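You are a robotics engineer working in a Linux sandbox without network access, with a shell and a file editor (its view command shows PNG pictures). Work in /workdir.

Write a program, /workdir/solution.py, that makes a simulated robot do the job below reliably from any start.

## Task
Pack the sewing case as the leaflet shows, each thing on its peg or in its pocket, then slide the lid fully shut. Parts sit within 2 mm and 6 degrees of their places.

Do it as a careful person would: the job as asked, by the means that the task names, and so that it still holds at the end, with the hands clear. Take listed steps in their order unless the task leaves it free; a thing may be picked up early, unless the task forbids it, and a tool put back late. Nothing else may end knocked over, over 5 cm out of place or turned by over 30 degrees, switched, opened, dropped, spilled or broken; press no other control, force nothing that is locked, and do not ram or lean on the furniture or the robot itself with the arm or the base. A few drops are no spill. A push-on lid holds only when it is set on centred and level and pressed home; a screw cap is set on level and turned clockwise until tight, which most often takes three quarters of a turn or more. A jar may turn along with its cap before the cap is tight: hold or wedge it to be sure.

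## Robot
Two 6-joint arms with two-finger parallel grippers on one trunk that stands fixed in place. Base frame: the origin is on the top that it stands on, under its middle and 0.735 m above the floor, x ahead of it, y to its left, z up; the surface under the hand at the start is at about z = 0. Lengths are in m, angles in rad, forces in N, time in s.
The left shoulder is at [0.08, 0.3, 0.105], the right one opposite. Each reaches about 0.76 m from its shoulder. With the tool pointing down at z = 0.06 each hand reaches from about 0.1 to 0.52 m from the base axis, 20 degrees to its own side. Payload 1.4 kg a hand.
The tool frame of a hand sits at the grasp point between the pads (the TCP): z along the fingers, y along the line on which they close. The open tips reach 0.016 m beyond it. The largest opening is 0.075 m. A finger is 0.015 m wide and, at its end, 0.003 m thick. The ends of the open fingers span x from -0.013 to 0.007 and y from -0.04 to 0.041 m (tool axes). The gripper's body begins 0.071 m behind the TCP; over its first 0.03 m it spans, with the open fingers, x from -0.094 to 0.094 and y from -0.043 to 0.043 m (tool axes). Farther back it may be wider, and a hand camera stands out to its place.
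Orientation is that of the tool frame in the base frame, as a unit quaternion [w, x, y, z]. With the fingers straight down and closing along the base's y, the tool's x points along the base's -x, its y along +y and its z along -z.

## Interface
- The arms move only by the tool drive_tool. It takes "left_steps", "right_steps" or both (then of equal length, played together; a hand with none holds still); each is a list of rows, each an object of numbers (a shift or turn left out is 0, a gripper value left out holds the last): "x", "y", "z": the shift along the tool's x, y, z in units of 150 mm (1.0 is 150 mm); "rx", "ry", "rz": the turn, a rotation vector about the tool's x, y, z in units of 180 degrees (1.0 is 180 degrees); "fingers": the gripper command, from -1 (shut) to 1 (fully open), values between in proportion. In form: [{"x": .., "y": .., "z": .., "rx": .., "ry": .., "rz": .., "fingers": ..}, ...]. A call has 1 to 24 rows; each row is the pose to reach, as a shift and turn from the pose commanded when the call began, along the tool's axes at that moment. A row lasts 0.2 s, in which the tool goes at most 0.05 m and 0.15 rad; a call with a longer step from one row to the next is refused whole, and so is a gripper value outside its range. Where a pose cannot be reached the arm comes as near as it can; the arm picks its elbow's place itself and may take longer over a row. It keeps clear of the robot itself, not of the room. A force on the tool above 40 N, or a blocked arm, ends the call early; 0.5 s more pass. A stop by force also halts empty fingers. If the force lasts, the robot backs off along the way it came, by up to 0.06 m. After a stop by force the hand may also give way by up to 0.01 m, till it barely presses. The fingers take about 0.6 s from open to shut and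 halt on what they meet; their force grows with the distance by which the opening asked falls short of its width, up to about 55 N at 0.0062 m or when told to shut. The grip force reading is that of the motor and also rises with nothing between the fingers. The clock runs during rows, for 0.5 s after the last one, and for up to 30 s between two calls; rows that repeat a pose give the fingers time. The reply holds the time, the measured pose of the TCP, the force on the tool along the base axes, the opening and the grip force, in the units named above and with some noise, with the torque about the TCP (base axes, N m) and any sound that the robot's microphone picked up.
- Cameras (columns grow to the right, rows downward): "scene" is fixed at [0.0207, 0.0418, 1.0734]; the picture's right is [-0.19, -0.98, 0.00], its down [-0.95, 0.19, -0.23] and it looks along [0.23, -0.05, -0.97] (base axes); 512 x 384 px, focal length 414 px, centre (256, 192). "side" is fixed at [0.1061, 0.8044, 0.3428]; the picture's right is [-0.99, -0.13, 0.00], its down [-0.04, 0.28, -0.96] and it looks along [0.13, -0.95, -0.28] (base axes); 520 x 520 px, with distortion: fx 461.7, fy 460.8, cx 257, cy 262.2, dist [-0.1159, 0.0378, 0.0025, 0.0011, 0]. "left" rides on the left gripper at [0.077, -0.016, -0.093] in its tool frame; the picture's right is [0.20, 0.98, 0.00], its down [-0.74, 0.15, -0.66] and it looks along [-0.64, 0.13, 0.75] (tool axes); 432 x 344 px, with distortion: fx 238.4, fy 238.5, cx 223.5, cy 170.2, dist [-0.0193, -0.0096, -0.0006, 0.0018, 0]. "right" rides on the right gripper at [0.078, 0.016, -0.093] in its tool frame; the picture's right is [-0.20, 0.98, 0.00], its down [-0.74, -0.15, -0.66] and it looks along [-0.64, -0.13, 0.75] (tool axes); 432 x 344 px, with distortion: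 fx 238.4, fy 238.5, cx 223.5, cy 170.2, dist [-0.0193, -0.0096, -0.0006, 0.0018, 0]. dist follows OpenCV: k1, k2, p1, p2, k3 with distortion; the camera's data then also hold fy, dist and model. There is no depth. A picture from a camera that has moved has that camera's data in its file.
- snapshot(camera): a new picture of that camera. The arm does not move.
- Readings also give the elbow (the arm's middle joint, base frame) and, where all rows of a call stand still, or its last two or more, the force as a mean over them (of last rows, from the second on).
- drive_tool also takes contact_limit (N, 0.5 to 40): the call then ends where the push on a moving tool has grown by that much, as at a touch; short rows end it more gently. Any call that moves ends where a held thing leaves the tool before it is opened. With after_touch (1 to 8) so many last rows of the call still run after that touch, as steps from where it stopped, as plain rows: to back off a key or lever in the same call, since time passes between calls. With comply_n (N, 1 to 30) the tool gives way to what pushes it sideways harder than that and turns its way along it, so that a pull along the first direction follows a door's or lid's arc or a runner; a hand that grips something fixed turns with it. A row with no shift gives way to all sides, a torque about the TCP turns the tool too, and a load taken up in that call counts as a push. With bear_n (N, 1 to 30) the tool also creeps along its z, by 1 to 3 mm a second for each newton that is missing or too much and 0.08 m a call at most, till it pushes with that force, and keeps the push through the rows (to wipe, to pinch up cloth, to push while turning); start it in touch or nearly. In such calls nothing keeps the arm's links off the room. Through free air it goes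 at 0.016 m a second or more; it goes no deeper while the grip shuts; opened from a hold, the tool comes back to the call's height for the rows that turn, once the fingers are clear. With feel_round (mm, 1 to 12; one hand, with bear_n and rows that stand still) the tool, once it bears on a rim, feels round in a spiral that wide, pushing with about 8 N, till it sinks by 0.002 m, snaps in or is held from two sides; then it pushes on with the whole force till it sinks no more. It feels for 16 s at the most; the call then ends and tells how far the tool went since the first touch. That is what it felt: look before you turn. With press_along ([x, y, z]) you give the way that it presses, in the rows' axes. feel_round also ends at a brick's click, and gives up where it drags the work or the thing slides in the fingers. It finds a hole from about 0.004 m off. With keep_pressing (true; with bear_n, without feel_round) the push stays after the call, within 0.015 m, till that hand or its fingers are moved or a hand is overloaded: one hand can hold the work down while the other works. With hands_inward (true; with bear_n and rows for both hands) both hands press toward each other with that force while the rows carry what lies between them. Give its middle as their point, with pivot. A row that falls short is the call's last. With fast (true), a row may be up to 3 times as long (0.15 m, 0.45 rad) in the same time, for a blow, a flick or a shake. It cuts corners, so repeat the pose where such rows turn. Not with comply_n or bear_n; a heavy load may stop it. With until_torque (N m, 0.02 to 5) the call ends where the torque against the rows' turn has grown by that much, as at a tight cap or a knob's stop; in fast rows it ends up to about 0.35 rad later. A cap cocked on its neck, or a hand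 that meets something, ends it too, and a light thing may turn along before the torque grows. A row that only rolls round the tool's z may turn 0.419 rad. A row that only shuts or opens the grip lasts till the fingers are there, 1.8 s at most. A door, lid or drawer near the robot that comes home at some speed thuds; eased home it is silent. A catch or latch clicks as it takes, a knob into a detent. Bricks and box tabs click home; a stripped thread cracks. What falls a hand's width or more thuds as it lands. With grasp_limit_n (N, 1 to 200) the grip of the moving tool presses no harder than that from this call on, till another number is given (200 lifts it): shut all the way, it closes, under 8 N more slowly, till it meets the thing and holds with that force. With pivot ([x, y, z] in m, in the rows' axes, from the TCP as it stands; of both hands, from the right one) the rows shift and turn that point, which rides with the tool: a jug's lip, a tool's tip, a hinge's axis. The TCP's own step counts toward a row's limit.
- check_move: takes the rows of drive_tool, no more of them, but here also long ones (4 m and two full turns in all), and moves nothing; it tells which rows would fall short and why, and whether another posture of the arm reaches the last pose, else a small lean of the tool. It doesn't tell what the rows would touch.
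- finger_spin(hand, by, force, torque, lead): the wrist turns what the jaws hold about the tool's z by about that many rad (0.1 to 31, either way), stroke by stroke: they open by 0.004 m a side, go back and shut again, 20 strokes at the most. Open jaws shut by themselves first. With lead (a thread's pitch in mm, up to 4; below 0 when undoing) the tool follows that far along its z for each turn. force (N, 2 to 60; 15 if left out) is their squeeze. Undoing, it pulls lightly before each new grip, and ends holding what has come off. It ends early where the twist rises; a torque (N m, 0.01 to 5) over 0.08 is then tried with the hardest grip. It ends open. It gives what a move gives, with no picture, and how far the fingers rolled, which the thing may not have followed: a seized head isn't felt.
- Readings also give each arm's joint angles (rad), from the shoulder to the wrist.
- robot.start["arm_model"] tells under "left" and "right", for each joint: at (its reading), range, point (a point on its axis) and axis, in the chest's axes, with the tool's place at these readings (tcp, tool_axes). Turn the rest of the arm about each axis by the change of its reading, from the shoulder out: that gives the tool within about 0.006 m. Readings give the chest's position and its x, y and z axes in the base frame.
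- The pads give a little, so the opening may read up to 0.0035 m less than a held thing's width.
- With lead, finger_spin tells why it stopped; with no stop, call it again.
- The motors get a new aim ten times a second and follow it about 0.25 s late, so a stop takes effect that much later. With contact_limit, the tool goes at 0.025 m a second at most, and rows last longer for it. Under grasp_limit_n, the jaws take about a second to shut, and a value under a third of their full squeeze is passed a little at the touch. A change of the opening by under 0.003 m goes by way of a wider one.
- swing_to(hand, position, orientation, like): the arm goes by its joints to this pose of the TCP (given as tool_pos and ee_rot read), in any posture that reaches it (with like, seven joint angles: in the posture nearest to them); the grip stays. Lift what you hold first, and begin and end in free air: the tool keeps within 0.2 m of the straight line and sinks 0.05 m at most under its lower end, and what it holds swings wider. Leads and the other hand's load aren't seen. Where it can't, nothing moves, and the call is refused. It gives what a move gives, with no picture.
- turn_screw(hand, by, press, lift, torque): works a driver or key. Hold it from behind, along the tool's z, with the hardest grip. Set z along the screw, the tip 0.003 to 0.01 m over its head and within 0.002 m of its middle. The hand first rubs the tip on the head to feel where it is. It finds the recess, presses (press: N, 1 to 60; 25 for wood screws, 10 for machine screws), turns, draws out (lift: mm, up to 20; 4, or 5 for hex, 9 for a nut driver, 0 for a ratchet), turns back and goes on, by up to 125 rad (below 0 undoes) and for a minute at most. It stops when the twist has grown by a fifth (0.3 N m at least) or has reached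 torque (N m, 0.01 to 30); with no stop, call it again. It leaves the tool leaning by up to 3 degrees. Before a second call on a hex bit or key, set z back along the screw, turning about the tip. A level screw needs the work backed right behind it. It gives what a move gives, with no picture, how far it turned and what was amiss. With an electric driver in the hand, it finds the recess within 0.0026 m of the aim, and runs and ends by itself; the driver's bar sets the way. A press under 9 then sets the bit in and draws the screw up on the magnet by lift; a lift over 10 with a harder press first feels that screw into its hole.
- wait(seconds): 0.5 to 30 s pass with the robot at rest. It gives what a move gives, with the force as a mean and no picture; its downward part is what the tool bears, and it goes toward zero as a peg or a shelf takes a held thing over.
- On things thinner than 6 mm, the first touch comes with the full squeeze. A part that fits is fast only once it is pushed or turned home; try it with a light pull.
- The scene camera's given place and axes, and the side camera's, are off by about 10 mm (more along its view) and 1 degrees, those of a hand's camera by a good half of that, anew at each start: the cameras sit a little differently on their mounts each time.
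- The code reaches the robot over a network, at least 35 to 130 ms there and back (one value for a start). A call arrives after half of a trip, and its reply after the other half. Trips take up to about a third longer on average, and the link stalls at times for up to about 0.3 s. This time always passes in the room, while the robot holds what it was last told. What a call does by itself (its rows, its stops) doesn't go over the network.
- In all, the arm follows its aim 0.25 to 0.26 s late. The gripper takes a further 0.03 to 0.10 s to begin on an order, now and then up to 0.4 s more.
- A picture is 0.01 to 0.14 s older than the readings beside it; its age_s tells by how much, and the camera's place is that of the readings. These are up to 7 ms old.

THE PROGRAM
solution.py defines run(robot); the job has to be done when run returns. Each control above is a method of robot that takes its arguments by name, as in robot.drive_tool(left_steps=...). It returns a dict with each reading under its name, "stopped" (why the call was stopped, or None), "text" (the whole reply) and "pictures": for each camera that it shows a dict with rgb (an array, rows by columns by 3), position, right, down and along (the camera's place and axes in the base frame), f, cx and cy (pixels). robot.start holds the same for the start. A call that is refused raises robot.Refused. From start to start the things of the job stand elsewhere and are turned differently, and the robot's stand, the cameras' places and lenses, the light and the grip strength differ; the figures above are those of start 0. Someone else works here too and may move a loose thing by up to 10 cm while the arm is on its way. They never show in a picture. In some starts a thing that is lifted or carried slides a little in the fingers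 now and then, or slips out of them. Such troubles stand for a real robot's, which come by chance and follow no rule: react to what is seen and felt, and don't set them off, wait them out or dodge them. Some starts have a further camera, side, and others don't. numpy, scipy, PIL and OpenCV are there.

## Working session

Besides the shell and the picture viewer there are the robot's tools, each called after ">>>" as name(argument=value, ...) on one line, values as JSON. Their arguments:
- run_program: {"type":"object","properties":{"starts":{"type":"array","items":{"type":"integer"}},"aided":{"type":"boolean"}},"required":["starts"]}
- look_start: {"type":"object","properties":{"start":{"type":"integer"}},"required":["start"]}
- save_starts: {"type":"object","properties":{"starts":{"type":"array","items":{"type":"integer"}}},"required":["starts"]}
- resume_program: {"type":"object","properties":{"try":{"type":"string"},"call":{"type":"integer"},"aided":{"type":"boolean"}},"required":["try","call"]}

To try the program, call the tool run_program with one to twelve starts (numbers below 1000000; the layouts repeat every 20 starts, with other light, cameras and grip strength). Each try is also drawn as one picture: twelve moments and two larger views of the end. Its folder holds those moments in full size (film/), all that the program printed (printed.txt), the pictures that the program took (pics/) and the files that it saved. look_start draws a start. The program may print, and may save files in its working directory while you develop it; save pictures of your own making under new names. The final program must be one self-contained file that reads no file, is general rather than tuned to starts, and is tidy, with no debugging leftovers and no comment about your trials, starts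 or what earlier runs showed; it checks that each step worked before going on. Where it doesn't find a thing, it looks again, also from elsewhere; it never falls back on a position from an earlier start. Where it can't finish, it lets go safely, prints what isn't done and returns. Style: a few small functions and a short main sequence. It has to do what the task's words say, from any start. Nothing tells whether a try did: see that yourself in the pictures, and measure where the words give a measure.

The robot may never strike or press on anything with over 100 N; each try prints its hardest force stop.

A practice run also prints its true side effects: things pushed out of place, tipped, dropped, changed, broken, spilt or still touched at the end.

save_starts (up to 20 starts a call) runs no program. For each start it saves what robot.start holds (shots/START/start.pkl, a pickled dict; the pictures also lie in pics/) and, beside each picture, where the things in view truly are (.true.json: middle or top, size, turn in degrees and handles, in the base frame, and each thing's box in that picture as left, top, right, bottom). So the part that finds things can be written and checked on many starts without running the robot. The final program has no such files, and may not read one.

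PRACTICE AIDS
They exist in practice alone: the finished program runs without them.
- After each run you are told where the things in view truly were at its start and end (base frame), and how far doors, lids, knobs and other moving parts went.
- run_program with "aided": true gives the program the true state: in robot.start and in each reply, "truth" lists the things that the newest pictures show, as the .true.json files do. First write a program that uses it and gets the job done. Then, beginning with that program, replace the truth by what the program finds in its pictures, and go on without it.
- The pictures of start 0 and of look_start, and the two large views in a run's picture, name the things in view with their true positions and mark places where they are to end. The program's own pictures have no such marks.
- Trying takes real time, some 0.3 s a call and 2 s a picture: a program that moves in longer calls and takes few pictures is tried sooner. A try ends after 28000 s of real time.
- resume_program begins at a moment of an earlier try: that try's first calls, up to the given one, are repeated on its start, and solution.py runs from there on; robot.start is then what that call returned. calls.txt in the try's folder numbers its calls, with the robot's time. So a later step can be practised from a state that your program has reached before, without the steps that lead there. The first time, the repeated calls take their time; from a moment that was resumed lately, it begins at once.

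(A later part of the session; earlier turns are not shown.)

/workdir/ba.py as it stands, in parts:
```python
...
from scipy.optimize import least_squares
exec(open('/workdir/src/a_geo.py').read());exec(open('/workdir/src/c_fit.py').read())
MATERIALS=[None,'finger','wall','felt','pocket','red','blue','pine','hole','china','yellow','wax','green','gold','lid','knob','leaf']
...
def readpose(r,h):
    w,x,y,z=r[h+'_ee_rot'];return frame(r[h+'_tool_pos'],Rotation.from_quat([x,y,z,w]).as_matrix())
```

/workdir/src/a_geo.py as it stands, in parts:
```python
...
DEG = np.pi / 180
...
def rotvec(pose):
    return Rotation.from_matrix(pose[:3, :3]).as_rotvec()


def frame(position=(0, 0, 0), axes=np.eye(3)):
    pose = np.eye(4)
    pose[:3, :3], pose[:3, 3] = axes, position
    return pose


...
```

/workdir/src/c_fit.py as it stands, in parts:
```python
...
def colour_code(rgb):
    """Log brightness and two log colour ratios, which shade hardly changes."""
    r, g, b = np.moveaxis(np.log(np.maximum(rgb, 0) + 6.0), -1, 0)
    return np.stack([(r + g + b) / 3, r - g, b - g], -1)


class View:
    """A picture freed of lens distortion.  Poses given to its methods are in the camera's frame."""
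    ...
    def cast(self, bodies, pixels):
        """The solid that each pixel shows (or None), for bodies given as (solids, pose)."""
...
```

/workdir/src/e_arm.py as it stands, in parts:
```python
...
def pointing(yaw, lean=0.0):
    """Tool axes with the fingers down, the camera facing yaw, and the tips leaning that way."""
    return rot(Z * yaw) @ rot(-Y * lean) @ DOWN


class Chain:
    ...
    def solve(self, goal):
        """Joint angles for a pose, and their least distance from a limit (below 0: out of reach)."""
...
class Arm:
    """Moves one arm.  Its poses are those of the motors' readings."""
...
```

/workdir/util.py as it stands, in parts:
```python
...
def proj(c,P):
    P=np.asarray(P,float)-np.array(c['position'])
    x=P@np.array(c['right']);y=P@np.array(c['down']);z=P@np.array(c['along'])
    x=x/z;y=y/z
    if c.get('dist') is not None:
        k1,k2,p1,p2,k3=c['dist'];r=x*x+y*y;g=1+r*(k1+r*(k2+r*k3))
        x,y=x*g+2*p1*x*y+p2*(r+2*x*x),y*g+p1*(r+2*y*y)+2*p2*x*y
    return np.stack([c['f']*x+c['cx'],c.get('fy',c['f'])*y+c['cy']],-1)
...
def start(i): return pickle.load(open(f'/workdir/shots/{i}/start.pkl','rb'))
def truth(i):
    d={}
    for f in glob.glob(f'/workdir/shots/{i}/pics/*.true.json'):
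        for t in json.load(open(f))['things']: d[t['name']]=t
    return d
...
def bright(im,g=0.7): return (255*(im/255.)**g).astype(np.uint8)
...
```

```bash
cd /workdir && cat > t2.py <<'E'
from ba_i import *
FT=pickle.load(open('fing.pkl','rb'))[1]
G=np.stack(np.meshgrid(np.arange(0,432.,3),np.arange(0,344.,3)),-1)
A=[]
for i in range(40):
    s=start(i);row=[]
    for j,h in enumerate(('left','right','scene')):
        v=View(s['pictures'][h]);c=colour_code(cv2.blur(v.rgb,(3,3)))[::3,::3].reshape(-1,3)
        if j<2:
            k=np.array([x is not None and x.traced for x in v.cast([(F,FT[8+2*i+j])],G.reshape(-1,2))]);row+=list(np.median(c[k],0))
        k=(c[:,0]>np.percentile(c[:,0],60))&(norm(c[:,1:]-[.05,-.07],axis=1)<.25);w=np.median(c[k],0);row+=list(w)
        k=(c[:,1]-w[1]<-.2)&(c[:,2]-w[2]<0.05);row+=list(np.median(c[k],0)) if k.sum()>50 else [np.nan]*3
    A.append(row)
A=np.array(A).reshape(40,-1,3)
for n,a in zip('Lfing Lwhite Lmat Rfing Rwhite Rmat Swhite Smat'.split(),A.transpose(1,0,2)):print(n,np.nanmean(a,0),np.nanstd(a,0),np.nanmin(a,0),np.nanmax(a,0))
for n,a in (('Lmat-f',A[:,2]-A[:,0]),('Lmat-w',A[:,2]-A[:,1]),('Rmat-f',A[:,5]-A[:,3]),('Rmat-w',A[:,5]-A[:,4]),('Smat-w',A[:,7]-A[:,6])):print(n,np.nanmean(a,0),np.nanstd(a,0))
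E
python3 t2.py
```

```text
Lfing [ 4.139  0.072 -0.103] [0.146 0.041 0.036] [ 3.843 -0.012 -0.148] [4.553 0.153 0.01 ]
Lwhite [ 5.074  0.074 -0.112] [0.122 0.035 0.032] [ 4.773 -0.005 -0.161] [ 5.311  0.149 -0.002]
Lmat [ 4.376 -0.281 -0.227] [0.142 0.043 0.033] [ 4.053 -0.363 -0.276] [ 4.682 -0.184 -0.119]
Rfing [ 4.014  0.082 -0.108] [0.13  0.033 0.037] [ 3.712  0.022 -0.17 ] [ 4.308  0.144 -0.03 ]
Rwhite [ 4.983  0.073 -0.119] [0.114 0.029 0.035] [ 4.755  0.018 -0.182] [ 5.254  0.124 -0.042]
Rmat [ 4.259 -0.273 -0.234] [0.154 0.036 0.036] [ 3.936 -0.333 -0.286] [ 4.55  -0.201 -0.152]
Swhite [ 5.044  0.075 -0.106] [0.105 0.033 0.032] [ 4.817  0.012 -0.15 ] [ 5.296  0.146 -0.023]
Smat [ 4.232 -0.27  -0.226] [0.129 0.039 0.036] [ 4.005 -0.353 -0.275] [ 4.449 -0.18  -0.141]
Lmat-f [ 0.237 -0.352 -0.125] [0.116 0.017 0.011]
Lmat-w [-0.698 -0.354 -0.115] [0.126 0.017 0.008]
Rmat-f [ 0.245 -0.355 -0.126] [0.127 0.017 0.009]
Rmat-w [-0.724 -0.347 -0.115] [0.131 0.018 0.01 ]
Smat-w [-0.812 -0.344 -0.12 ] [0.074 0.017 0.009]
```

```bash
cd /workdir && cat > src/e4.py <<'E'

import pickle
def run(robot):
    a=Arm(robot,'right');out=[]
    for b,r,z,roll,lean in product((70,),(.09,.12,.15,.18,.21),(.03,.11),(0,45,-70,110),(-20,0,15,30)):
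        p=a.chain.points[0]*[1,1,0]+[r*np.cos(b*DEG),r*np.sin(b*DEG),z];T=frame(p,pointing((b+roll)*DEG,lean*DEG))
        q,m=a.chain.solve(T)
        if m<0.02:continue
        rows=[]
        for P in (frame(a.chain.points[0]*[1,1,0]+[.28*np.cos(b*DEG),.28*np.sin(b*DEG),.1],T[:3,:3]),T):
            s=inv(a.aim)@P;rows.append(dict(zip(("x", "y", "z", "rx", "ry", "rz"),np.r_[s[:3, 3] / 0.15, rotvec(s) / np.pi].tolist())))
        try:x=robot.check_move(right_steps=rows)
        except robot.Refused as e:x={'text':'REF '+str(e)}
        out.append(((r,z,roll,lean),q,m,{k:v for k,v in x.items() if k!='pictures'}))
    pickle.dump(out,open('log.pkl','wb'))
E
cat src/a_geo.py src/e_arm.py src/e4.py > solution.py; python3 -c "
from util import *
m=start(0)['arm_model']['right']
for k,v in m.items():print(k,np.array(v).tolist())"
```

```text
at [0.00838, 0.46548, 0.0, 1.25175, 1.45211, 1.56347, 0.00314]
range [[-2.58309, 3.01942], [-1.53589, 2.05949], [0.0, 0.0], [0.03491, 3.05433], [-1.53589, 1.53589], [0.03491, 3.10669], [-2.05949, 2.05949]]
point [[0.06, -0.3, -0.0409], [0.08, -0.2998, 0.0], [0.08, -0.2998, 0.0], [0.1985, -0.2988, 0.2359], [0.4496, -0.2967, 0.2595], [0.4871, -0.2964, 0.1845], [0.4466, -0.2965, 0.1503]]
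axis [[0.0, 0.0, 1.0], [-0.0084, 1.0, 0.0], [0.0, 0.0, 0.0], [-0.0084, 1.0, 0.0], [-0.0084, 1.0, 0.0], [-0.9996, -0.0084, 0.0278], [-0.0278, 0.0071, -0.9996]]
slides [False, False, False, False, False, False, False]
tcp [0.399, -0.2958, 0.0206]
tool_axes [[-0.9996, -0.0052, 0.0278], [-0.005, 1.0, 0.0072], [-0.0278, 0.0071, -0.9996]]
```

>>> run_program(starts=[0], aided=true)

```text
start 0: the program ran to its end; ended at 7 s after 145 calls; force stops 0; side effects: none; picture: runs/009_start0/film.png
truly, at the start (base frame, m): wooden sewing case middle [0.385, -0.033, 0.035], turned -90.0 degrees; red cotton reel middle [0.38, 0.231, 0.021], turned 157.0 degrees; blue cotton reel middle [0.502, -0.174, 0.021], turned 155.0 degrees; china thimble middle [0.407, 0.167, 0.018], turned 82.0 degrees; tomato pincushion middle [0.185, 0.162, 0.021], turned 155.0 degrees; round pocket tape middle [0.177, -0.328, 0.014], turned 10.0 degrees; beeswax block middle [0.391, 0.307, 0.017], turned -52.0 degrees; green needle case middle [0.25, -0.023, 0.014], turned 177.0 degrees; sliding lid middle [0.328, -0.399, 0.019], turned 91.0 degrees; sewing case project board middle [0.355, -0.063, 0.003], turned -90.0 degrees; sewing case leaflet middle [0.643, -0.121, 0.133], turned -90.0 degrees
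truly, at the end (base frame, m): wooden sewing case middle [0.385, -0.033, 0.035], turned -90.0 degrees; red cotton reel middle [0.38, 0.231, 0.021], turned 157.0 degrees; blue cotton reel middle [0.502, -0.174, 0.021], turned 155.0 degrees; china thimble middle [0.407, 0.167, 0.018], turned 82.0 degrees; tomato pincushion middle [0.185, 0.162, 0.021], turned 155.0 degrees; round pocket tape middle [0.177, -0.328, 0.014], turned 10.0 degrees; beeswax block middle [0.391, 0.307, 0.017], turned -52.0 degrees; green needle case middle [0.25, -0.023, 0.014], turned 177.0 degrees; sliding lid middle [0.328, -0.399, 0.019], turned 91.0 degrees; sewing case project board middle [0.355, -0.063, 0.003], turned -90.0 degrees; sewing case leaflet middle [0.643, -0.121, 0.133], turned -90.0 degrees
```

```bash
cd /workdir && python3 -c "
from util import *
import re,collections
o=pickle.load(open('runs/009_start0/log.pkl','rb'))
print(o[0][3])
D=collections.defaultdict(list)
for k,q,m,x in o:D[re.sub(r'[-\d.]+','#',x['text'])].append((k,q,x['text']))
for t,v in D.items():
    print(len(v),v[0][2]);print([k for k,_,_ in v])
"; cat runs/008_start8/printed.txt runs/008_start11/printed.txt
```

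```text
{'stopped': None, 'text': 'right hand would fall short: row 1, 2 (row 1: joint 4 at its end (1 is at the shoulder); short by 0.039 m and 0.14 rad; no clear posture reaches the last pose from here)', 'right hand would fall short': 'row 1, 2 (row 1: joint 4 at its end (1 is at the shoulder); short by 0.039 m and 0.14 rad; no clear posture reaches the last pose from here)', 'truth': [{'name': 'wooden sewing case', 'centre': [0.385, -0.033, 0.035], 'size': [0.23, 0.166, 0.058], 'yaw': -90.0, 'tilt': 0, 'foot_top_z': [0.006, 0.064]}, {'name': 'red cotton reel', 'centre': [0.38, 0.231, 0.021], 'size': [0.03, 0.03, 0.03], 'yaw': 157.0, 'tilt': 0, 'foot_top_z': [0.006, 0.036]}, {'name': 'blue cotton reel', 'centre': [0.502, -0.174, 0.021], 'size': [0.03, 0.03, 0.03], 'yaw': 155.0, 'tilt': 0, 'foot_top_z': [0.006, 0.036]}, {'name': 'china thimble', 'centre': [0.407, 0.167, 0.018], 'size': [0.02, 0.02, 0.024], 'yaw': 82.0, 'tilt': 0, 'foot_top_z': [0.006, 0.03]}, {'name': 'tomato pincushion', 'centre': [0.185, 0.162, 0.021], 'size': [0.052, 0.052, 0.033], 'yaw': 155.0, 'tilt': 11, 'foot_top_z': [-0.002, 0.044]}, {'name': 'round pocket tape', 'centre': [0.177, -0.328, 0.014], 'size': [0.044, 0.044, 0.022], 'yaw': 10.0, 'tilt': 9, 'foot_top_z': [-0.001, 0.029]}, {'name': 'beeswax block', 'centre': [0.391, 0.307, 0.017], 'size': [0.044, 0.016, 0.028], 'yaw': -52.0, 'tilt': 9, 'foot_top_z': [0.0, 0.034]}, {'name': 'green needle case', 'centre': [0.25, -0.023, 0.014], 'size': [0.016, 0.016, 0.084], 'yaw': 177.0, 'tilt': 90, 'foot_top_z': [0.006, 0.022]}, {'name': 'sliding lid', 'centre': [0.328, -0.399, 0.019], 'size': [0.222, 0.157, 0.025], 'yaw': 91.0, 'tilt': 0, 'foot_top_z': [0.006, 0.031]}, {'name': 'sewing case project board', 'centre': [0.355, -0.063, 0.003], 'size': [0.7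, 0.32, 0.006], 'yaw': -90.0, 'tilt': 0, 'foot_top_z': [0.0, 0.006]}, {'name': 'sewing case leaflet', 'centre': [0.643, -0.121, 0.133], 'size': [0.42, 0.193, 0.265], 'yaw': -90.0, 'tilt': 0, 'foot_top_z': [0.0, 0.265]}]}
1 right hand would fall short: row 1, 2 (row 1: joint 4 at its end (1 is at the shoulder); short by 0.039 m and 0.14 rad; no clear posture reaches the last pose from here)
[(0.09, 0.03, 0, -20)]
31 right hand would fall short: row 2 (row 2: the arm would meet the robot's body; short by 0.066 m and 0.0 rad; no clear posture reaches the last pose from here)
[(0.09, 0.03, 0, 0), (0.09, 0.03, 0, 15), (0.09, 0.03, 0, 30), (0.09, 0.03, 45, -20), (0.09, 0.03, 45, 0), (0.09, 0.03, 45, 15), (0.09, 0.03, 45, 30), (0.09, 0.03, -70, -20), (0.09, 0.03, -70, 0), (0.09, 0.03, -70, 15), (0.09, 0.03, -70, 30), (0.09, 0.03, 110, -20), (0.09, 0.03, 110, 0), (0.09, 0.03, 110, 15), (0.09, 0.11, 45, -20), (0.09, 0.11, 45, 0), (0.09, 0.11, -70, -20), (0.09, 0.11, -70, 0), (0.09, 0.11, -70, 15), (0.12, 0.03, 45, -20), (0.12, 0.03, 45, 0), (0.12, 0.03, 45, 15), (0.12, 0.03, 45, 30), (0.12, 0.03, -70, -20), (0.12, 0.03, -70, 0), (0.12, 0.03, -70, 15), (0.12, 0.03, -70, 30), (0.12, 0.03, 110, -20), (0.12, 0.03, 110, 0), (0.12, 0.03, 110, 15), (0.15, 0.03, 110, -20)]
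8 right hand would fall short: row 1 (row 1: joint 4 at its end (1 is at the shoulder); short by 0.039 m and 0.14 rad; another posture of the arm reaches the last pose)
[(0.09, 0.11, 0, -20), (0.12, 0.03, 0, -20), (0.12, 0.11, 0, -20), (0.15, 0.03, 0, -20), (0.15, 0.11, 0, -20), (0.18, 0.03, 0, -20), (0.18, 0.11, 0, -20), (0.21, 0.03, 0, -20)]
22 right hand would fall short: row 2 (row 2: the arm would meet the robot's body; short by 0.008 m and 0.0 rad; no clear posture reaches the last pose from here; it does with the tool turned by [-0.087, -0.244, 0.0] rad about the base axes)
[(0.09, 0.11, 0, 0), (0.09, 0.11, 0, 15), (0.09, 0.11, 0, 30), (0.09, 0.11, 45, 15), (0.12, 0.03, 0, 0), (0.12, 0.03, 0, 15), (0.12, 0.03, 0, 30), (0.12, 0.11, 0, 15), (0.12, 0.11, 0, 30), (0.15, 0.03, 0, 0), (0.15, 0.03, 0, 15), (0.15, 0.03, 0, 30), (0.15, 0.03, 45, 15), (0.15, 0.03, 45, 30), (0.15, 0.03, -70, 15), (0.15, 0.03, -70, 30), (0.15, 0.03, 110, 0), (0.15, 0.03, 110, 15), (0.15, 0.11, 0, 30), (0.18, 0.03, 0, 15), (0.18, 0.03, 0, 30), (0.18, 0.03, 110, -20)]
82 every row is in reach
[(0.09, 0.11, 45, 30), (0.12, 0.11, 0, 0), (0.12, 0.11, 45, -20), (0.12, 0.11, 45, 0), (0.12, 0.11, 45, 15), (0.12, 0.11, 45, 30), (0.12, 0.11, -70, -20), (0.12, 0.11, -70, 0), (0.12, 0.11, -70, 15), (0.12, 0.11, -70, 30), (0.12, 0.11, 110, -20), (0.12, 0.11, 110, 0), (0.15, 0.03, 45, -20), (0.15, 0.03, 45, 0), (0.15, 0.03, -70, -20), (0.15, 0.03, -70, 0), (0.15, 0.11, 0, 0), (0.15, 0.11, 0, 15), (0.15, 0.11, 45, -20), (0.15, 0.11, 45, 0), (0.15, 0.11, 45, 15), (0.15, 0.11, 45, 30), (0.15, 0.11, -70, -20), (0.15, 0.11, -70, 0), (0.15, 0.11, -70, 15), (0.15, 0.11, -70, 30), (0.15, 0.11, 110, -20), (0.15, 0.11, 110, 0), (0.15, 0.11, 110, 15), (0.18, 0.03, 0, 0), (0.18, 0.03, 45, -20), (0.18, 0.03, 45, 0), (0.18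, 0.03, 45, 15), (0.18, 0.03, 45, 30), (0.18, 0.03, -70, -20), (0.18, 0.03, -70, 0), (0.18, 0.03, -70, 15), (0.18, 0.03, -70, 30), (0.18, 0.03, 110, 0), (0.18, 0.03, 110, 15), (0.18, 0.11, 0, 0), (0.18, 0.11, 0, 15), (0.18, 0.11, 0, 30), (0.18, 0.11, 45, -20), (0.18, 0.11, 45, 0), (0.18, 0.11, 45, 15), (0.18, 0.11, 45, 30), (0.18, 0.11, -70, -20), (0.18, 0.11, -70, 0), (0.18, 0.11, -70, 15), (0.18, 0.11, -70, 30), (0.18, 0.11, 110, -20), (0.18, 0.11, 110, 0), (0.18, 0.11, 110, 15), (0.21, 0.03, 0, 0), (0.21, 0.03, 0, 15), (0.21, 0.03, 0, 30), (0.21, 0.03, 45, -20), (0.21, 0.03, 45, 0), (0.21, 0.03, 45, 15), (0.21, 0.03, 45, 30), (0.21, 0.03, -70, -20), (0.21, 0.03, -70, 0), (0.21, 0.03, -70, 15), (0.21, 0.03, -70, 30), (0.21, 0.03, 110, -20), (0.21, 0.03, 110, 0), (0.21, 0.03, 110, 15), (0.21, 0.11, 0, 0), (0.21, 0.11, 0, 15), (0.21, 0.11, 0, 30), (0.21, 0.11, 45, -20), (0.21, 0.11, 45, 0), (0.21, 0.11, 45, 15), (0.21, 0.11, 45, 30), (0.21, 0.11, -70, -20), (0.21, 0.11, -70, 0), (0.21, 0.11, -70, 15), (0.21, 0.11, -70, 30), (0.21, 0.11, 110, -20), (0.21, 0.11, 110, 0), (0.21, 0.11, 110, 15)]
round pocket tape the right arm stopped: out of reach
red cotton reel the left arm stopped: out of reach
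sliding lid the right arm stopped: out of reach
```

```bash
cd /workdir && mkdir -p old && cp src/*.py old/ && sed -i 's#/workdir/src/a_geo#/workdir/old/a_geo#; s#/workdir/src/c_fit#/workdir/old/c_fit#' ba.py && rm src/e[1-4].py && cat > src/a_geo.py <<'E'
"""Pack the sewing case in the leaflet's order and slide its lid shut.

The scene camera only says roughly where things are.  All fine work goes by the hand cameras:
models of the fingers, the case and the parts are fitted to the edges in their pictures, so a
held part is measured against its place in one and the same picture.
"""
from dataclasses import dataclass
from itertools import product

import cv2
import numpy as np
from numpy.linalg import inv, norm
from scipy.spatial import ConvexHull
from scipy.spatial.transform import Rotation

MM = 0.001
DEG = np.pi / 180
X, Y, Z = np.eye(3)


class Trouble(Exception):
    """A step did not work."""


# ---------------------------------------------------------------- poses

def mm(*values):
    return np.array(values) * MM


def rot(vector):
    return cv2.Rodrigues(np.asarray(vector, float))[0]


def rotvec(pose):
    return Rotation.from_matrix(pose[..., :3, :3]).as_rotvec()


def frame(position=(0, 0, 0), axes=np.eye(3)):
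    pose = np.eye(4)
    pose[:3, :3], pose[:3, 3] = axes, position
    return pose


def turn(vector):
    return frame(axes=rot(vector))


def raised(pose, height):
    return frame(Z * height) @ pose


def apply(pose, points):
    return points @ pose[:3, :3].T + pose[:3, 3]


def unit(vectors):
    return vectors / (norm(vectors, axis=-1, keepdims=True) + 1e-12)


def between(a, b):
    """The shortest turn that takes direction a to direction b, as a rotation vector."""
    axis = np.cross(a, b)
    return unit(axis) * np.arctan2(norm(axis), a @ b)


def tilt(pose):
    return norm(between(pose[:3, 2], Z))


def apart(a, b):
    """The distance between two poses as seen from above."""
    return norm(a[..., :2, 3] - b[..., :2, 3], axis=-1)


def blend(a, b, share):
    step = inv(a) @ b
    return a @ frame(step[:3, 3] * share, rot(rotvec(step) * share))


def heading(vector):
    return np.arctan2(vector[..., 1], vector[..., 0])


def wrap(angle, period=2 * np.pi):
    return (angle + period / 2) % period - period / 2


def lattice(*axes):
    return np.stack(np.meshgrid(*axes, indexing="ij"), -1)
E
cat > src/b_models.py <<'E'


# ---------------------------------------------------------------- what things look like

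# Palest and fullest colour as log(red / green) and log(blue / green), the tolerance on these,
# and the range of log brightness.
MATERIALS = {
    "finger": ((0, 0), (0.01, -0.01), 0.07, (2.5, 4.5)),
    "china": ((-0.03, 0.04), (0, -0.02), 0.07, (4.6, 6.0)),
    "mat": ((-0.20, -0.09), (-0.42, -0.13), 0.06, (3.3, 5.0)),
    "green": ((-0.24, -0.22), (-0.45, -0.36), 0.07, (3.4, 5.0)),
    "blue": ((-0.12, 0.28), (-0.38, 0.62), 0.14, (3.2, 5.0)),
    "red": ((0.48, 0), (1.25, -0.12), 0.13, (3.0, 5.0)),
    "yellow": ((0.08, -0.45), (0.22, -1.35), 0.09, (3.7, 5.6)),
    "gold": ((0.08, -0.50), (0.36, -1.25), 0.16, (3.3, 5.5)),
    "wax": ((0.31, -0.52), (0.48, -1.15), 0.09, (3.6, 5.2)),
    "pine": ((0.11, -0.13), (0.24, -0.31), 0.08, (3.9, 5.5)),
    "lid": ((0.15, -0.22), (0.21, -0.29), 0.05, (4.35, 5.3)),
    "felt": ((0.06, -0.12), (0.11, -0.19), 0.05, (3.9, 5.2)),
    "walnut": ((0.23, -0.17), (0.40, -0.38), 0.06, (3.0, 4.4)),
    "hollow": ((0.17, -0.12), (0.34, -0.34), 0.09, (2.0, 4.1)),
}
NAMES = [None, *MATERIALS]


class Solid:
    """A convex piece of one material, its corners given in mm.  Untraced ones only hide others."""

    def __init__(self, material, corners, traced=True):
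        hull = ConvexHull(np.asarray(corners, float) * MM)
        self.material, self.corners, self.traced = NAMES.index(material), hull.points, traced
        self.planes = np.unique(hull.equations.round(6), axis=0).astype(np.float32)


def block(material, xs, ys, zs, traced=True):
    return Solid(material, list(product(xs, ys, zs)), traced)


def lathe(material, profile, at=(0, 0)):
    """A turned piece about z; the profile lists (radius, height)."""
    ring = 1.003 * np.exp(2j * np.pi * np.arange(32) / 32)
    return Solid(material, [(at[0] + r * p.real, at[1] + r * p.imag, z) for r, z in profile for p in ring])


def octagon(material, profile):
    """An eight-sided piece along x; the profile lists (half width, x)."""
    ring = np.exp(2j * np.pi * (np.arange(8) + 0.5) / 8) / np.cos(np.pi / 8)
    return Solid(material, [(x, r * p.real, r * p.imag) for r, x in profile for p in ring])


def bevelled(material, half, bevel):
    return Solid(material, [signs * (np.array(half) - bevel + bevel * axis)
                            for signs in product((1, -1), repeat=3) for axis in np.eye(3)])


def reel(colour):
    return [lathe("pine", [(14.5, -15), (15, -14.5), (15, -11.5)]), lathe(colour, [(14.55, -11.5), (14.55, 12.6)]),
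            lathe("pine", [(15, 12.6), (15, 14.5), (14.5, 15)]), lathe(colour, [(11.95, 14), (11.95, 15.1)]),
            lathe("pine", [(5, 14), (5, 15.12)])]


def open_case():
    solids = [block("felt", (-107, 107), (-74.8, 74.8), (13.79, 13.8)),
              lathe("hollow", [(26.35, 13), (26.35, 13.82)], (62, 22)),
              lathe("hollow", [(22.35, 13), (22.35, 13.82)], (-64, -28)),
              block("hollow", (-22.4, 22.4), (-14.35, 2.35), (13, 13.82)),
              block("hollow", (-6.5, 78.5), (-54.35, -37.65), (13, 13.82)),
              lathe("pine", [(7.3, 13.8), (6.25, 26.6), (4.2, 30)], (20, 40)),
              block("walnut", (-115, -107.02), (-83, 83), (0, 58)),
              block("walnut", (107.02, 115), (-83, 83), (0, 46.8))]
    for colour, at in (("red", (-72, 36)), ("blue", (-22, 36))):
        solids += [lathe(colour, [(17.25, 13), (17.25, 14.3)], at), lathe("pine", [(3.1, 14), (3.1, 32), (2, 34)], at)]
    for side in (1, -1):
        solids += [block("walnut", (-115, 115), (side * 74.82, side * 83), (0, 46.8)),
                   block("walnut", (-115, 115), (side * 79, side * 83), (46.8, 52.6)),
                   block("walnut", (-115, 85), (side * 74.82, side * 83), (52.6, 58))]
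    return solids


# A finger's cross sections in the tool frame: z, the span in x, and in y outward from the pad.
FINGER = np.array([(14.4, -5, 7.15, 0, 2.9), (-11.7, -27.7, 6.9, 0.85, 7.8), (-50, -63.3, 7.05, 3.57, 23.6)])


def gripper(opening):
    pad = opening / MM / 2
    solids = [block("finger", (-60, 8), (pad - 38, pad + 20), (-60, -90), False),
              block("finger", (-80, 7), (-48, 48), (-68, -100), False)]
    for side in (1, -1):
        tip, middle, root = ([(x, side * (pad + y), z) for x in (x0, x1) for y in (y0, y1)]
                             for z, x0, x1, y0, y1 in FINGER)
        solids += [Solid("finger", tip + middle), Solid("finger", middle + root),
                   block("finger", (-60, 7.5), (side * (pad + 3), side * (pad + 24)), (-49, -68), False)]
    return solids


@dataclass(eq=False)
class Thing:
    """Lengths are in mm.  The origin is a part's middle, the lid's knob, or the case's foot."""
    name: str
    solids: list
    size: tuple
    mark: tuple             # the material looked for first, where it is on the thing, and how wide
    rests: tuple            # ways to lie: the axis that points up, and the headings to try, in degrees
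    is_round: bool = False
    seat: tuple = None      # where its origin belongs in the case
    stroke: float = 8       # how far it goes down between meeting its peg or pocket and sitting
    pinch: float = 0        # how far above its origin the fingers take it

    @property
    def half(self):
        return mm(*self.size) / 2


STANDING = (Z, [0])
TOPPLED = (Y, range(0, 360, 30))
HALF_TURN = range(0, 180, 15)
CASE = Thing("case", open_case(), (230, 166, 0), ("blue", (-22, 36, 14), 30), ((Z, range(0, 360, 10)),))
LID = Thing("lid", [block("lid", (-111, 111), (-78.6, 78.6), (-15, -10.1)),
                    lathe("walnut", [(10.2, -10.1), (10.2, 8.5), (8.7, 10.1)])],
            (20, 20, 30), ("lid", (0, 0, -10), 150), ((Z, HALF_TURN),), True, (4, 0, 61.8), pinch=2)
PARTS = [
    Thing("red reel", reel("red"), (30, 30, 30), ("red", (0, 0, 0), 28), (STANDING, TOPPLED),
          True, (-72, 36, 29.3), stroke=20, pinch=6),
    Thing("blue reel", reel("blue"), (30, 30, 30), ("blue", (0, 0, 0), 28), (STANDING, TOPPLED),
          True, (-22, 36, 29.3), stroke=20, pinch=6),
    Thing("thimble", [lathe("china", [(10.1, -12), (9.75, -7.6)]), lathe("blue", [(9.78, -7.6), (9.5, -4)]),
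                      lathe("china", [(9.52, -4), (8.4, 9.3), (6.4, 12)])],
          (20, 20, 24), ("blue", (0, 0, -6), 10), (STANDING, TOPPLED), True, (20, 40, 25.8), stroke=16, pinch=3),
    Thing("tape", [lathe("yellow", [(20.7, -11), (22, -9.7), (22, 9.3), (20.7, 10.6)]),
                   lathe("china", [(7.95, 10), (7.95, 11.1)])],
          (44, 44, 22), ("yellow", (0, 0, 0), 40), (STANDING, TOPPLED), True, (-64, -28, 17), pinch=6),
    Thing("pincushion", [lathe("pine", [(25.5, -16.5), (26, -16), (26, 1), (25.3, 1.65)]),
                         lathe("red", [(23.3, 1.65), (23.6, 5.65), (20.6, 10.65), (11, 16)])],
          (52, 52, 33), ("red", (0, 0, 10), 42), (STANDING, TOPPLED), True, (62, 22, 22.5), pinch=0),
    Thing("wax", [bevelled("wax", (22, 8, 14), 1.2)], (44, 16, 28), ("wax", (0, 0, 0), 24),
          ((Z, HALF_TURN), (Y, HALF_TURN), (X, HALF_TURN)), False, (0, -6, 20), pinch=5),
    Thing("needle case", [octagon("gold", [(7.93, -3.1), (7.93, 3.1)])]
          + [octagon("green", [(7.9, end * 3.1), (7.9, end * 41.2), (7.1, end * 42)]) for end in (1, -1)],
          (84, 16, 16), ("gold", (0, 0, 4), 8), ((Z, range(0, 180, 10)),), False, (36, -46, 14), pinch=4),
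]
E
cat > src/c_fit.py <<'E'


# ---------------------------------------------------------------- fitting models to pictures

def colour_code(rgb):
    """Log brightness and two log colour ratios, which shade hardly changes."""
    r, g, b = np.moveaxis(np.log(np.maximum(rgb, 0) + 6.0), -1, 0)
    return np.stack([(r + g + b) / 3, r - g, b - g], -1)


def likeness(code, material):
    """How much colours look like a material, from 0 to 1."""
    pale, full, tolerance, brightness = MATERIALS[NAMES[material]]
    span, offset = np.subtract(full, pale), code[..., 1:] - pale
    offset = offset - np.clip(offset @ span / (span @ span), 0, 1)[..., None] * span
    shade = code[..., 0] - np.clip(code[..., 0], *brightness)
    return 1 / (1 + ((offset ** 2).sum(-1) / tolerance ** 2 + (shade / 0.25) ** 2) / 3) ** 2


def white_balance(picture):
    """Gains that make the bright, nearly grey parts of a picture grey."""
    code = colour_code(cv2.blur(np.asarray(picture["rgb"], np.float32), (3, 3))).reshape(-1, 3)
    grey = code[norm(code[:, 1:] - [0.05, -0.07], axis=1) < 0.2]
    _, red, blue = np.median(grey[grey[:, 0] >= np.median(grey[:, 0])], axis=0)
    return np.exp([-red, 0, -blue])


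def in_front(corners, near=0.012):
    """The corners of that part of a convex solid which lies in front of the camera."""
    front = corners[:, 2] > near
    if front.all() or len(corners) > 16:
        return corners[front]
    a, b = corners[front][:, None], corners[~front][None]
    cuts = a + (b - a) * (a[..., 2:] - near) / (a[..., 2:] - b[..., 2:])
    return np.vstack([corners[front], cuts.reshape(-1, 3)])


def materials_of(solids):
    return np.array([solid.material if solid else 0 for solid in solids.ravel()], int).reshape(solids.shape)


class View:
    """A picture freed of lens distortion and colour cast.  A body is a pair (solids, pose)."""

    def __init__(self, picture, gains, pose=None, blockers=()):
        self.focal = np.array([picture["f"], picture.get("fy", picture["f"])])
        self.centre = np.array([picture["cx"], picture["cy"]]) - 0.5
        self.rgb = np.asarray(picture["rgb"], np.float32) * np.float32(gains)
        self.size = np.array(self.rgb.shape[1::-1])
        if picture.get("dist") is not None:
            lens = np.diag([*self.focal, 1.0])
            lens[:2, 2] = self.centre
            maps = cv2.initUndistortRectifyMap(lens, np.asarray(picture["dist"], float), None, lens,
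                                               self.rgb.shape[1::-1], cv2.CV_32FC1)
            self.rgb = cv2.remap(self.rgb, *maps, cv2.INTER_CUBIC, borderMode=cv2.BORDER_REPLICATE)
        if pose is None:
            axes = np.array([picture["right"], picture["down"], picture["along"]]).T
            pose = frame(picture["position"], rot(rotvec(axes)))
        self.pose, self.back, self.blockers = pose, inv(pose), list(blockers)
        self.code, self.maps = colour_code(cv2.GaussianBlur(self.rgb, (0, 0), 0.6)), {}

    def flatten(self, local):
        return local[..., :2] / np.maximum(local[..., 2:], MM) * self.focal + self.centre

    def project(self, points):
        return self.flatten(apply(self.back, points))

    def rays(self, pixels):
        return np.concatenate([(pixels - self.centre) / self.focal, np.ones_like(pixels[..., :1])], -1)

    def shows(self, pixels, border=3):
        return ((pixels >= border) & (pixels <= self.size - 1 - border)).all(-1)

    def sample(self, pixels, material=None):
        """The colours at an array of pixels, or their likeness to a material."""
        if material and material not in self.maps:
            self.maps[material] = likeness(self.code, material).astype(np.float32)
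        return cv2.remap(self.maps.get(material, self.rgb), pixels.astype(np.float32), None,
                         cv2.INTER_LINEAR, borderMode=cv2.BORDER_REPLICATE)

    def cast(self, bodies, pixels):
        """The solid that each pixel should show (or None), and its depth."""
        rays = self.rays(pixels).astype(np.float32)
        depth, seen = np.full(len(rays), np.inf), np.full(len(rays), None)
        for solids, pose in [*bodies, *self.blockers]:
            local = self.back @ pose
            back = inv(local).astype(np.float32)
            for solid in solids:
                corners = self.flatten(in_front(apply(local, solid.corners)))
                low, high = corners.min(0, initial=np.inf), corners.max(0, initial=-np.inf)
                near = np.flatnonzero(((pixels >= low) & (pixels <= high)).all(1))
                if len(near):
                    slope = rays[near] @ (solid.planes[:, :3] @ back[:3, :3]).T + np.float32(1e-12)
                    cross = -(solid.planes @ back[:, 3]) / slope
                    enter = np.where(slope < 0, cross, 0).max(1)
                    hit = (enter < np.where(slope > 0, cross, np.inf).min(1)) & (enter < depth[near])
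                    depth[near[hit]], seen[near[hit]] = enter[hit], solid
        return seen, depth

    def match(self, solids, pose, shifts, others=()):
        """Shift a body to where its colours suit the picture best; returns a score and the pose."""
        corners = in_front(apply(self.back @ pose, np.vstack([solid.corners for solid in solids])))
        box = np.clip(self.flatten(corners), 0, self.size - 1)
        if len(box) < 3 or np.ptp(box, axis=0).min() < 2:
            return 0.0, pose
        margin = 0.2 * np.ptp(box, axis=0).min() + 1
        pixels = lattice(*np.linspace(box.min(0) - margin, box.max(0) + margin, 30).T).reshape(-1, 2)
        pixels = pixels[self.shows(pixels, 0)]
        seen, depth = self.cast([(solids, pose), *others], pixels)
        own, around = np.array([solid in solids and solid.traced for solid in seen]), np.isinf(depth)
        if own.sum() < 20:
            return 0.0, pose
        depth[around] = depth[own][norm(pixels[around, None] - pixels[own], axis=-1).argmin(1)]
        moved = self.project(apply(self.pose, self.rays(pixels) * depth[:, None]) + shifts[:, None])
        labels = materials_of(seen) * own
        materials, counts = np.unique(labels[own], return_counts=True)
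        scores = []
        for material, count in zip(materials, counts):
            signs = (labels == material) / count - around * 0.7 / max(around.sum(), count)
            scores.append(self.sample(moved, material) @ signs)
        scores = np.average(scores, axis=0, weights=counts ** 0.3)
        return scores.max(), frame(shifts[scores.argmax()]) @ pose

    def outline(self, solid, pose, spacing):
        """Points along a solid's silhouette, with the outward normals in the picture."""
        corners = in_front(apply(self.back @ pose, solid.corners))
        if len(corners) < 3:
            return np.zeros((0, 3)), np.zeros((0, 2))
        order = cv2.convexHull(self.flatten(corners).astype(np.float32), returnPoints=False)[:, 0]
        ring = corners[np.r_[order, order[0]]]
        steps = np.diff(self.flatten(ring), axis=0)
        run = np.r_[0, np.cumsum(norm(steps, axis=1))]
        marks = np.arange(spacing / 2, run[-1], spacing)
        side = np.searchsorted(run, marks) - 1
        share = ((marks - run[side]) / np.diff(run)[side])[:, None]
        a, b = (1 - share) / ring[side, 2:], share / ring[side + 1, 2:]
        points = (a * ring[side] + b * ring[side + 1]) / (a + b)
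        keep = self.shows(self.flatten(points))
        return apply(self.pose, points[keep]), unit(steps[side[keep]][:, ::-1] * [1, -1])

    def edges(self, solids, pose, others=(), spacing=2.5):
        """A body's visible edges: points in its frame, normals, materials within and beyond."""
        traced = [solid for solid in solids if solid.traced]
        lines = [self.outline(solid, pose, spacing) for solid in traced]
        owner = np.repeat(np.array(traced), [len(points) for points, _ in lines])
        points, normals = (np.concatenate(column) for column in zip(*lines))
        probes = self.project(points) + np.array([-1.6, -0.3, 0.5, 1.6])[:, None, None] * normals
        seen = self.cast([(solids, pose), *others], probes.reshape(-1, 2))[0].reshape(4, -1)
        deep, within, beyond, far = materials_of(seen)
        keep = (seen[1] == owner) & (deep == within) & (beyond == far) & (within != beyond)
        beyond = beyond * np.array([solid in solids for solid in seen[2]], bool)
        return apply(inv(pose), points[keep]), normals[keep], within[keep], beyond[keep]

    def steps_across(self, pixels, normals, within, beyond, reach):
        """The three likeliest edges on a line across each expected one: offsets and strengths."""
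        line = pixels[:, None] + np.arange(-reach - 2, reach + 3)[:, None] * normals[:, None]
        along = (normals[:, ::-1] * [1, -1])[:, None]
        rgb = sum(self.sample(line + k * along) for k in (-1, 0, 1)) / 3
        change = rgb[:, 3:-1] - rgb[:, 1:-3]
        slope = norm(change - 0.5 * change.mean(-1, keepdims=True), axis=-1)
        strength = np.tanh(slope / ((rgb[:, 4:] + rgb[:, :-4]).mean(-1) / 2 + 15) / 0.12)
        code = colour_code(rgb)
        for material in set(within) | set(beyond) - {0}:
            rows = within == material
            strength[rows] *= 0.1 + 0.9 * likeness(code[rows, :-4], material)
            strength[rows] *= 1 - 0.5 * likeness(code[rows, 4:], material)
            rows = beyond == material
            strength[rows] *= 0.3 + 0.7 * likeness(code[rows, 4:], material)
        left, mid, right = slope[:, :-2], slope[:, 1:-1], slope[:, 2:]
        strength = strength[:, 1:-1] * ((mid >= left) & (mid > right))
        offsets = np.clip((right - left) / (2 * (2 * mid - left - right) + 1e-6), -0.5, 0.5)
        best = np.argsort(-strength, axis=1)[:, :3]
        return np.take_along_axis(offsets, best, 1) + best - (reach - 1), np.take_along_axis(strength, best, 1)

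    def fit(self, solids, guess, slack, others=(), axes=np.eye(3)):
        """Draw a body onto the picture's edges; returns a score and the pose.

        The slack tells how far off the guess may be, in mm along and degrees about the axes."""
        pose, score = guess, 0.0
        spring = np.kron(np.eye(2), axes.T) / (np.repeat([MM, DEG], 3) * slack)[:, None]
        for reach, tolerance in ((10, 5), (7, 2.5), (5, 1.4), (3, 0.9)):
            points, normals, within, beyond = self.edges(solids, pose, others)
            if len(points) < 12:
                return 0.0, guess
            pixels = self.project(apply(pose, points))
            offsets, strengths = self.steps_across(pixels, normals, within, beyond, reach)
            for _ in range(4):
                local = apply(self.back @ pose, points)
                misses = offsets - ((self.flatten(local) - pixels) * normals).sum(1, keepdims=True)
                weights = strengths / (1 + (misses / tolerance) ** 2) ** 2
                miss, weight = misses[np.arange(len(misses)), weights.argmax(1)], weights.max(1)
                pull = normals * self.focal / local[:, 2:]
                pull = np.c_[pull, -(pull * local[:, :2]).sum(1) / local[:, 2]] @ self.back[:3, :3]
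                slopes = np.c_[pull, np.cross(points @ pose[:3, :3].T, pull)]
                drift = np.r_[pose[:3, 3] - guess[:3, 3], rotvec(pose @ inv(guess))]
                step = np.linalg.solve(slopes.T * weight @ slopes + spring.T @ spring,
                                       slopes.T @ (weight * miss) - spring.T @ spring @ drift)
                pose, score = frame(pose[:3, 3] + step[:3], rot(step[3:]) @ pose[:3, :3]), weight.mean()
        return score, pose
E
cat > src/d_find.py <<'E'


# ---------------------------------------------------------------- finding things

CELL = 2 * MM
TABLE = lattice(np.arange(0.04, 0.62, CELL), np.arange(-0.56, 0.56, CELL), [0.0])[:, :, 0]
MAT_TOP = 6 * MM


def square(radius, count, axes=(X, Y)):
    steps = np.linspace(-radius, radius, count)
    return lattice(steps, steps).reshape(-1, 2) @ np.array(axes)


def from_above(view, material, height):
    """A material's likeness over the table's cells at some height."""
    pixels = view.project(TABLE + Z * height)
    return view.sample(pixels, NAMES.index(material)) * view.shows(pixels, 0)


def patches(view, mark, height, region, count):
    """The places in a region of the table that look most like a thing's mark."""
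    material, _, width = mark
    plan, size = from_above(view, material, height), int(width * MM / CELL) | 1
    contrast = (cv2.blur(plan, (size, size)) - 0.8 * cv2.blur(plan, (2 * size + 7,) * 2)) * region
    for _ in range(count):
        cell = np.unravel_index(contrast.argmax(), contrast.shape)
        if contrast[cell] < 0.04:
            return
        yield TABLE[cell] + Z * height
        cv2.circle(contrast, (int(cell[1]), int(cell[0])), size + 10, 0, -1)


def resting(thing, up, angle, floor):
    """A thing's pose over the origin with one of its axes up."""
    return frame(Z * (floor + thing.half @ up), rot(Z * angle * DEG) @ rot(between(up, Z)))


def candidates(view, thing, region, others=(), floor=4 * MM, mark=None):
    """Poses at which a thing's colours suit the picture, with their scores, the best first."""
    mark = mark or thing.mark
    shifts, found = square(max(8, 0.4 * mark[2]) * MM, 9), []
    for place in patches(view, mark, floor + thing.half[2] + mark[1][2] * MM, region, 3):
        for up, angles in thing.rests:
            for angle in angles:
                pose = resting(thing, up, angle, floor)
                pose[:2, 3] = (place - apply(pose, mm(*mark[1])))[:2]
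                found.append(view.match(thing.solids, pose, shifts, others))
    return sorted(found, key=lambda pair: -pair[0])


def refine(view, thing, guess, radius, others=()):
    """A resting thing's exact pose near a guess, with a score from its edges and its colours."""
    slack = (10, 10, 5, 4, 4, 6) if thing in (CASE, LID) else (8, 8, 3, 10, 10, 20)
    pose = view.match(thing.solids, guess, square(radius, 13), others)[1]
    sharpness, pose = view.fit(thing.solids, pose, slack, others)
    return np.sqrt(sharpness * max(0, view.match(thing.solids, pose, square(0, 1), others)[0])), pose


def search(view, thing, region, others=(), floor=4 * MM):
    """The best pose for a thing anywhere in a region of the table, with its score."""
    poses = [pose for score, pose in candidates(view, thing, region, others, floor) if score > 0.15]
    upright = [pose for pose in poses if tilt(pose) < DEG]
    toppled = [pose for pose in poses if tilt(pose) > DEG]
    return max((refine(view, thing, pose, 0.06 * thing.size[0] * MM, others) for pose in upright[:3] + toppled[:3]),
               key=lambda pair: pair[0], default=(0.0, None))


def mat_bounds(view):
    """The near right and far left corners of the cutting mat."""
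    green = from_above(view, "mat", MAT_TOP) > 0.6
    rows, columns = np.flatnonzero(green.sum(1) > 40), np.flatnonzero(green.sum(0) > 15)
    if not len(rows) or not len(columns):
        raise Trouble("the mat is not in sight")
    return TABLE[rows[0], columns[0], :2], TABLE[rows[-1], columns[-1], :2]
E
cat > dev.py <<'E'
from util import *
import os,time
for f in sorted(glob.glob('/workdir/src/[a-h]_*.py')):exec(compile(open(f).read(),f,'exec'))
TN={'case':'wooden sewing case','lid':'sliding lid','red reel':'red cotton reel','blue reel':'blue cotton reel','thimble':'china thimble','tape':'round pocket tape','pincushion':'tomato pincushion','wax':'beeswax block','needle case':'green needle case'}
ALL=[CASE,LID]+PARTS;BY={t.name:t for t in ALL}
def draw(v,bodies,s=2,box=None,flip=True):
    im=bright(np.clip(cv2.resize(v.rgb,None,fx=s,fy=s,interpolation=cv2.INTER_CUBIC),0,255));c=v.size*s/2
    for k,(S,T) in enumerate(bodies):
        P=v.edges(S,T,bodies[:k]+bodies[k+1:],3.0 if s>1 else 5)[0]
        uv=(v.project(apply(T,P))+0.5)*s-0.5
        for p in uv:cv2.circle(im,tuple(np.round(p*16).astype(int)),10,[(0,255,255),(255,0,255),(255,255,0)][k%3],-1,cv2.LINE_AA,4)
        if k==0 and len(uv):c=uv.mean(0)
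    if box: im=cv2.getRectSubPix(im,(box,box),tuple(map(float,c)))
    return np.ascontiguousarray(im[::-1,::-1] if flip else im)
def readpose(r,h):
    w,x,y,z=r[h+'_ee_rot'];return frame(r[h+'_tool_pos'],Rotation.from_quat([x,y,z,w]).as_matrix())
E
cat > t.py <<'E'
from dev import *
R={t.name:[] for t in ALL};t0=time.time()
for i in range(int(sys.argv[1]),int(sys.argv[2])):
    p=start(i)['pictures']['scene'];v=View(p,white_balance(p));tr=truth(i)
    lo,hi=mat_bounds(v);m=np.array(tr['sewing case project board']['centre'][:2]);row='%2d mat%s'%(i,(np.r_[lo-m+[.16,.35],hi-m-[.16,.35]]*1000).round().astype(int))
    reg=TABLE[...,0]<hi[0]+0.03;ot=[]
    for t in ALL:
        c=candidates(v,t,reg,ot,mark={'thimble':('china',(0,0,6),16),'needle case':None}.get(t.name))
        if not c or TN[t.name] not in tr:row+=' |%s --'%t.name[:3];continue
        s,T=c[0];e=norm(T[:2,3]-tr[TN[t.name]]['centre'][:2])*1000
        row+=' |%s %.2f %3d%s'%(t.name[:3],s,e,'!' if e>40 else ' ')
        if t is CASE:
            s,T=refine(v,t,T,.012);row+='%.2f %.1f'%(s,wrap(heading(T[:3,0])/DEG-tr[TN['case']]['yaw'],360))
            reg=reg&(np.abs(apply(inv(T),TABLE))[...,:2]>t.half[:2]).any(-1);ot=[(t.solids,T)]
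    print(row)
print(time.time()-t0)
E
export OMP_NUM_THREADS=1 OPENBLAS_NUM_THREADS=1; python3 t.py 0 10 > o1 2>&1 & python3 t.py 10 20 > o2 2>&1; wait; cat o1 o2
```

```text
 0 mat[  5 -35   9 -35] |cas 0.61  34 0.55 0.3 |lid 0.52  35  |red 0.46 229! |blu 0.26 229! |thi 0.54  31  |tap 0.66  32  |pin 0.58  32  |wax 0.50  34  |nee 0.49  33 
 1 mat[27 26 29 10] |cas 0.57  36 0.49 0.4 |lid 0.67  42! |red 0.44 346! |blu 0.21  34  |thi 0.46  36  |tap 0.68  34  |pin 0.59  34  |wax 0.11 584! |nee 0.58  38 
 2 mat[9 6 9 8] |cas 0.59  14 0.50 -0.2 |lid 0.49  11  |red 0.46 334! |blu 0.23  16  |thi 0.53  18  |tap 0.74   8  |pin 0.69 348! |wax 0.83  14  |nee 0.56  15 
 3 mat[-5  0 -5 -6] |cas 0.64   5 0.59 0.8 |lid 0.28 192! |red 0.47 116! |blu 0.23   5  |thi 0.49 177! |tap 0.70   9  |pin 0.71 341! |wax 0.63  10  |nee 0.56   2 
 4 mat[13  4 13  4] |cas 0.64  16 0.61 -0.1 |lid 0.86  13  |red 0.51 242! |blu 0.26  13  |thi 0.60  13  |tap 0.76  14  |pin 0.66  16  |wax 0.79  11  |nee 0.43  24 
 5 mat[38 56 52 18] |cas 0.58  49!0.50 0.4 |lid 0.68  58! |red 0.56 144! |blu 0.32  38  |thi 0.48 684! |tap 0.66  42! |pin 0.64  51! |wax 0.78  40! |nee 0.48  39 
 6 mat[-6 20 10  8] |cas 0.64   4 0.56 -0.1 |lid 0.78  10  |red 0.61 361! |blu 0.43   7  |thi 0.67 159! |tap 0.81  14  |pin 0.57 291! |wax 0.87   5  |nee 0.62   6 
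 7 mat[ 1  8 -1  2] |cas 0.71   5 0.65 0.6 |lid 0.64  13  |red 0.48 108! |blu 0.33   5  |thi 0.43 481! |tap 0.70   6  |pin 0.64   4  |wax 0.81   4  |nee 0.57   7 
 8 mat[-25   2 -25   0] |cas 0.62  25 0.54 0.3 |lid 0.37  18  |red 0.37  25  |blu 0.31  25  |thi 0.42 790! |tap 0.68  25  |pin 0.35  23  |wax 0.15  26  |nee 0.59  23 
 9 mat[25 34 19 16] |cas 0.59  33 0.57 0.8 |lid 0.77  40! |red 0.46  31  |blu 0.24  37  |thi 0.56  33  |tap 0.69  43! |pin 0.63  29  |wax 0.75  29  |nee 0.50  34 
49.410595417022705
10 mat[-21  34 -15  28] |cas 0.68  26 0.62 -0.6 |lid 0.69  24  |red 0.46 175! |blu 0.26  26  |thi 0.54  28  |tap 0.76  29  |pin 0.65  30  |wax 0.83  30  |nee 0.58  27 
11 mat[-21  33 -25 -11] |cas 0.66  24 0.56 -0.5 |lid 0.28  47! |red 0.51 205! |blu 0.24  19  |thi 0.54  19  |tap 0.67  20  |pin 0.65  19  |wax 0.63  25  |nee 0.61  22 
12 mat[-9 26 13 22] |cas 0.66  19 0.62 1.4 |lid 0.75  24  |red 0.56 102! |blu 0.31 472! |thi 0.55  20  |tap 0.70  19  |pin 0.78 335! |wax 0.78  23  |nee 0.52  17 
13 mat[  8 -17  42   7] |cas 0.59  26 0.46 0.8 |lid 0.66  36  |red 0.49 256! |blu 0.28  19  |thi 0.45 170! |tap 0.74  21  |pin 0.66 423! |wax 0.69  25  |nee 0.67  19 
14 mat[-33 -26 -25 -22] |cas 0.59  41!0.47 -1.7 |lid 0.81  50! |red 0.47 235! |blu 0.29  32  |thi 0.52  31  |tap 0.69  34  |pin 0.65  34  |wax 0.82  33  |nee 0.54  31 
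15 mat[-18   2 -18   2] |cas 0.66  16 0.60 -0.2 |lid 0.79  16  |red 0.51 185! |blu 0.28  20  |thi 0.54  18  |tap 0.66  17  |pin 0.60  18  |wax 0.86  15  |nee 0.50  13 
16 mat[23 26 29  0] |cas 0.65  26 0.59 -1.0 |lid 0.66  23  |red 0.42 291! |blu 0.27  25  |thi 0.54  33  |tap 0.61  27  |pin 0.42  33  |wax 0.52  23  |nee 0.48  30 
17 mat[ 6 -4 18  8] |cas 0.72  15 0.64 -0.0 |lid 0.44  20  |red 0.50 119! |blu 0.28  10  |thi 0.57  16  |tap 0.47   6  |pin 0.67  15  |wax 0.80  16  |nee 0.51  18 
18 mat[  7  24   9 -10] |cas 0.69  12 0.62 0.5 |lid 0.78  13  |red 0.53  91! |blu 0.23  16  |thi 0.59  11  |tap 0.71  15  |pin 0.65  10  |wax 0.86   9  |nee 0.44  19 
19 mat[-16  53 -14   3] |cas 0.67  14 0.63 0.5 |lid 0.70  21  |red 0.56 291! |blu 0.35  15  |thi 0.56  13  |tap 0.73  13  |pin 0.63  12  |wax 0.71  15  |nee 0.65  11 
48.58998441696167
```

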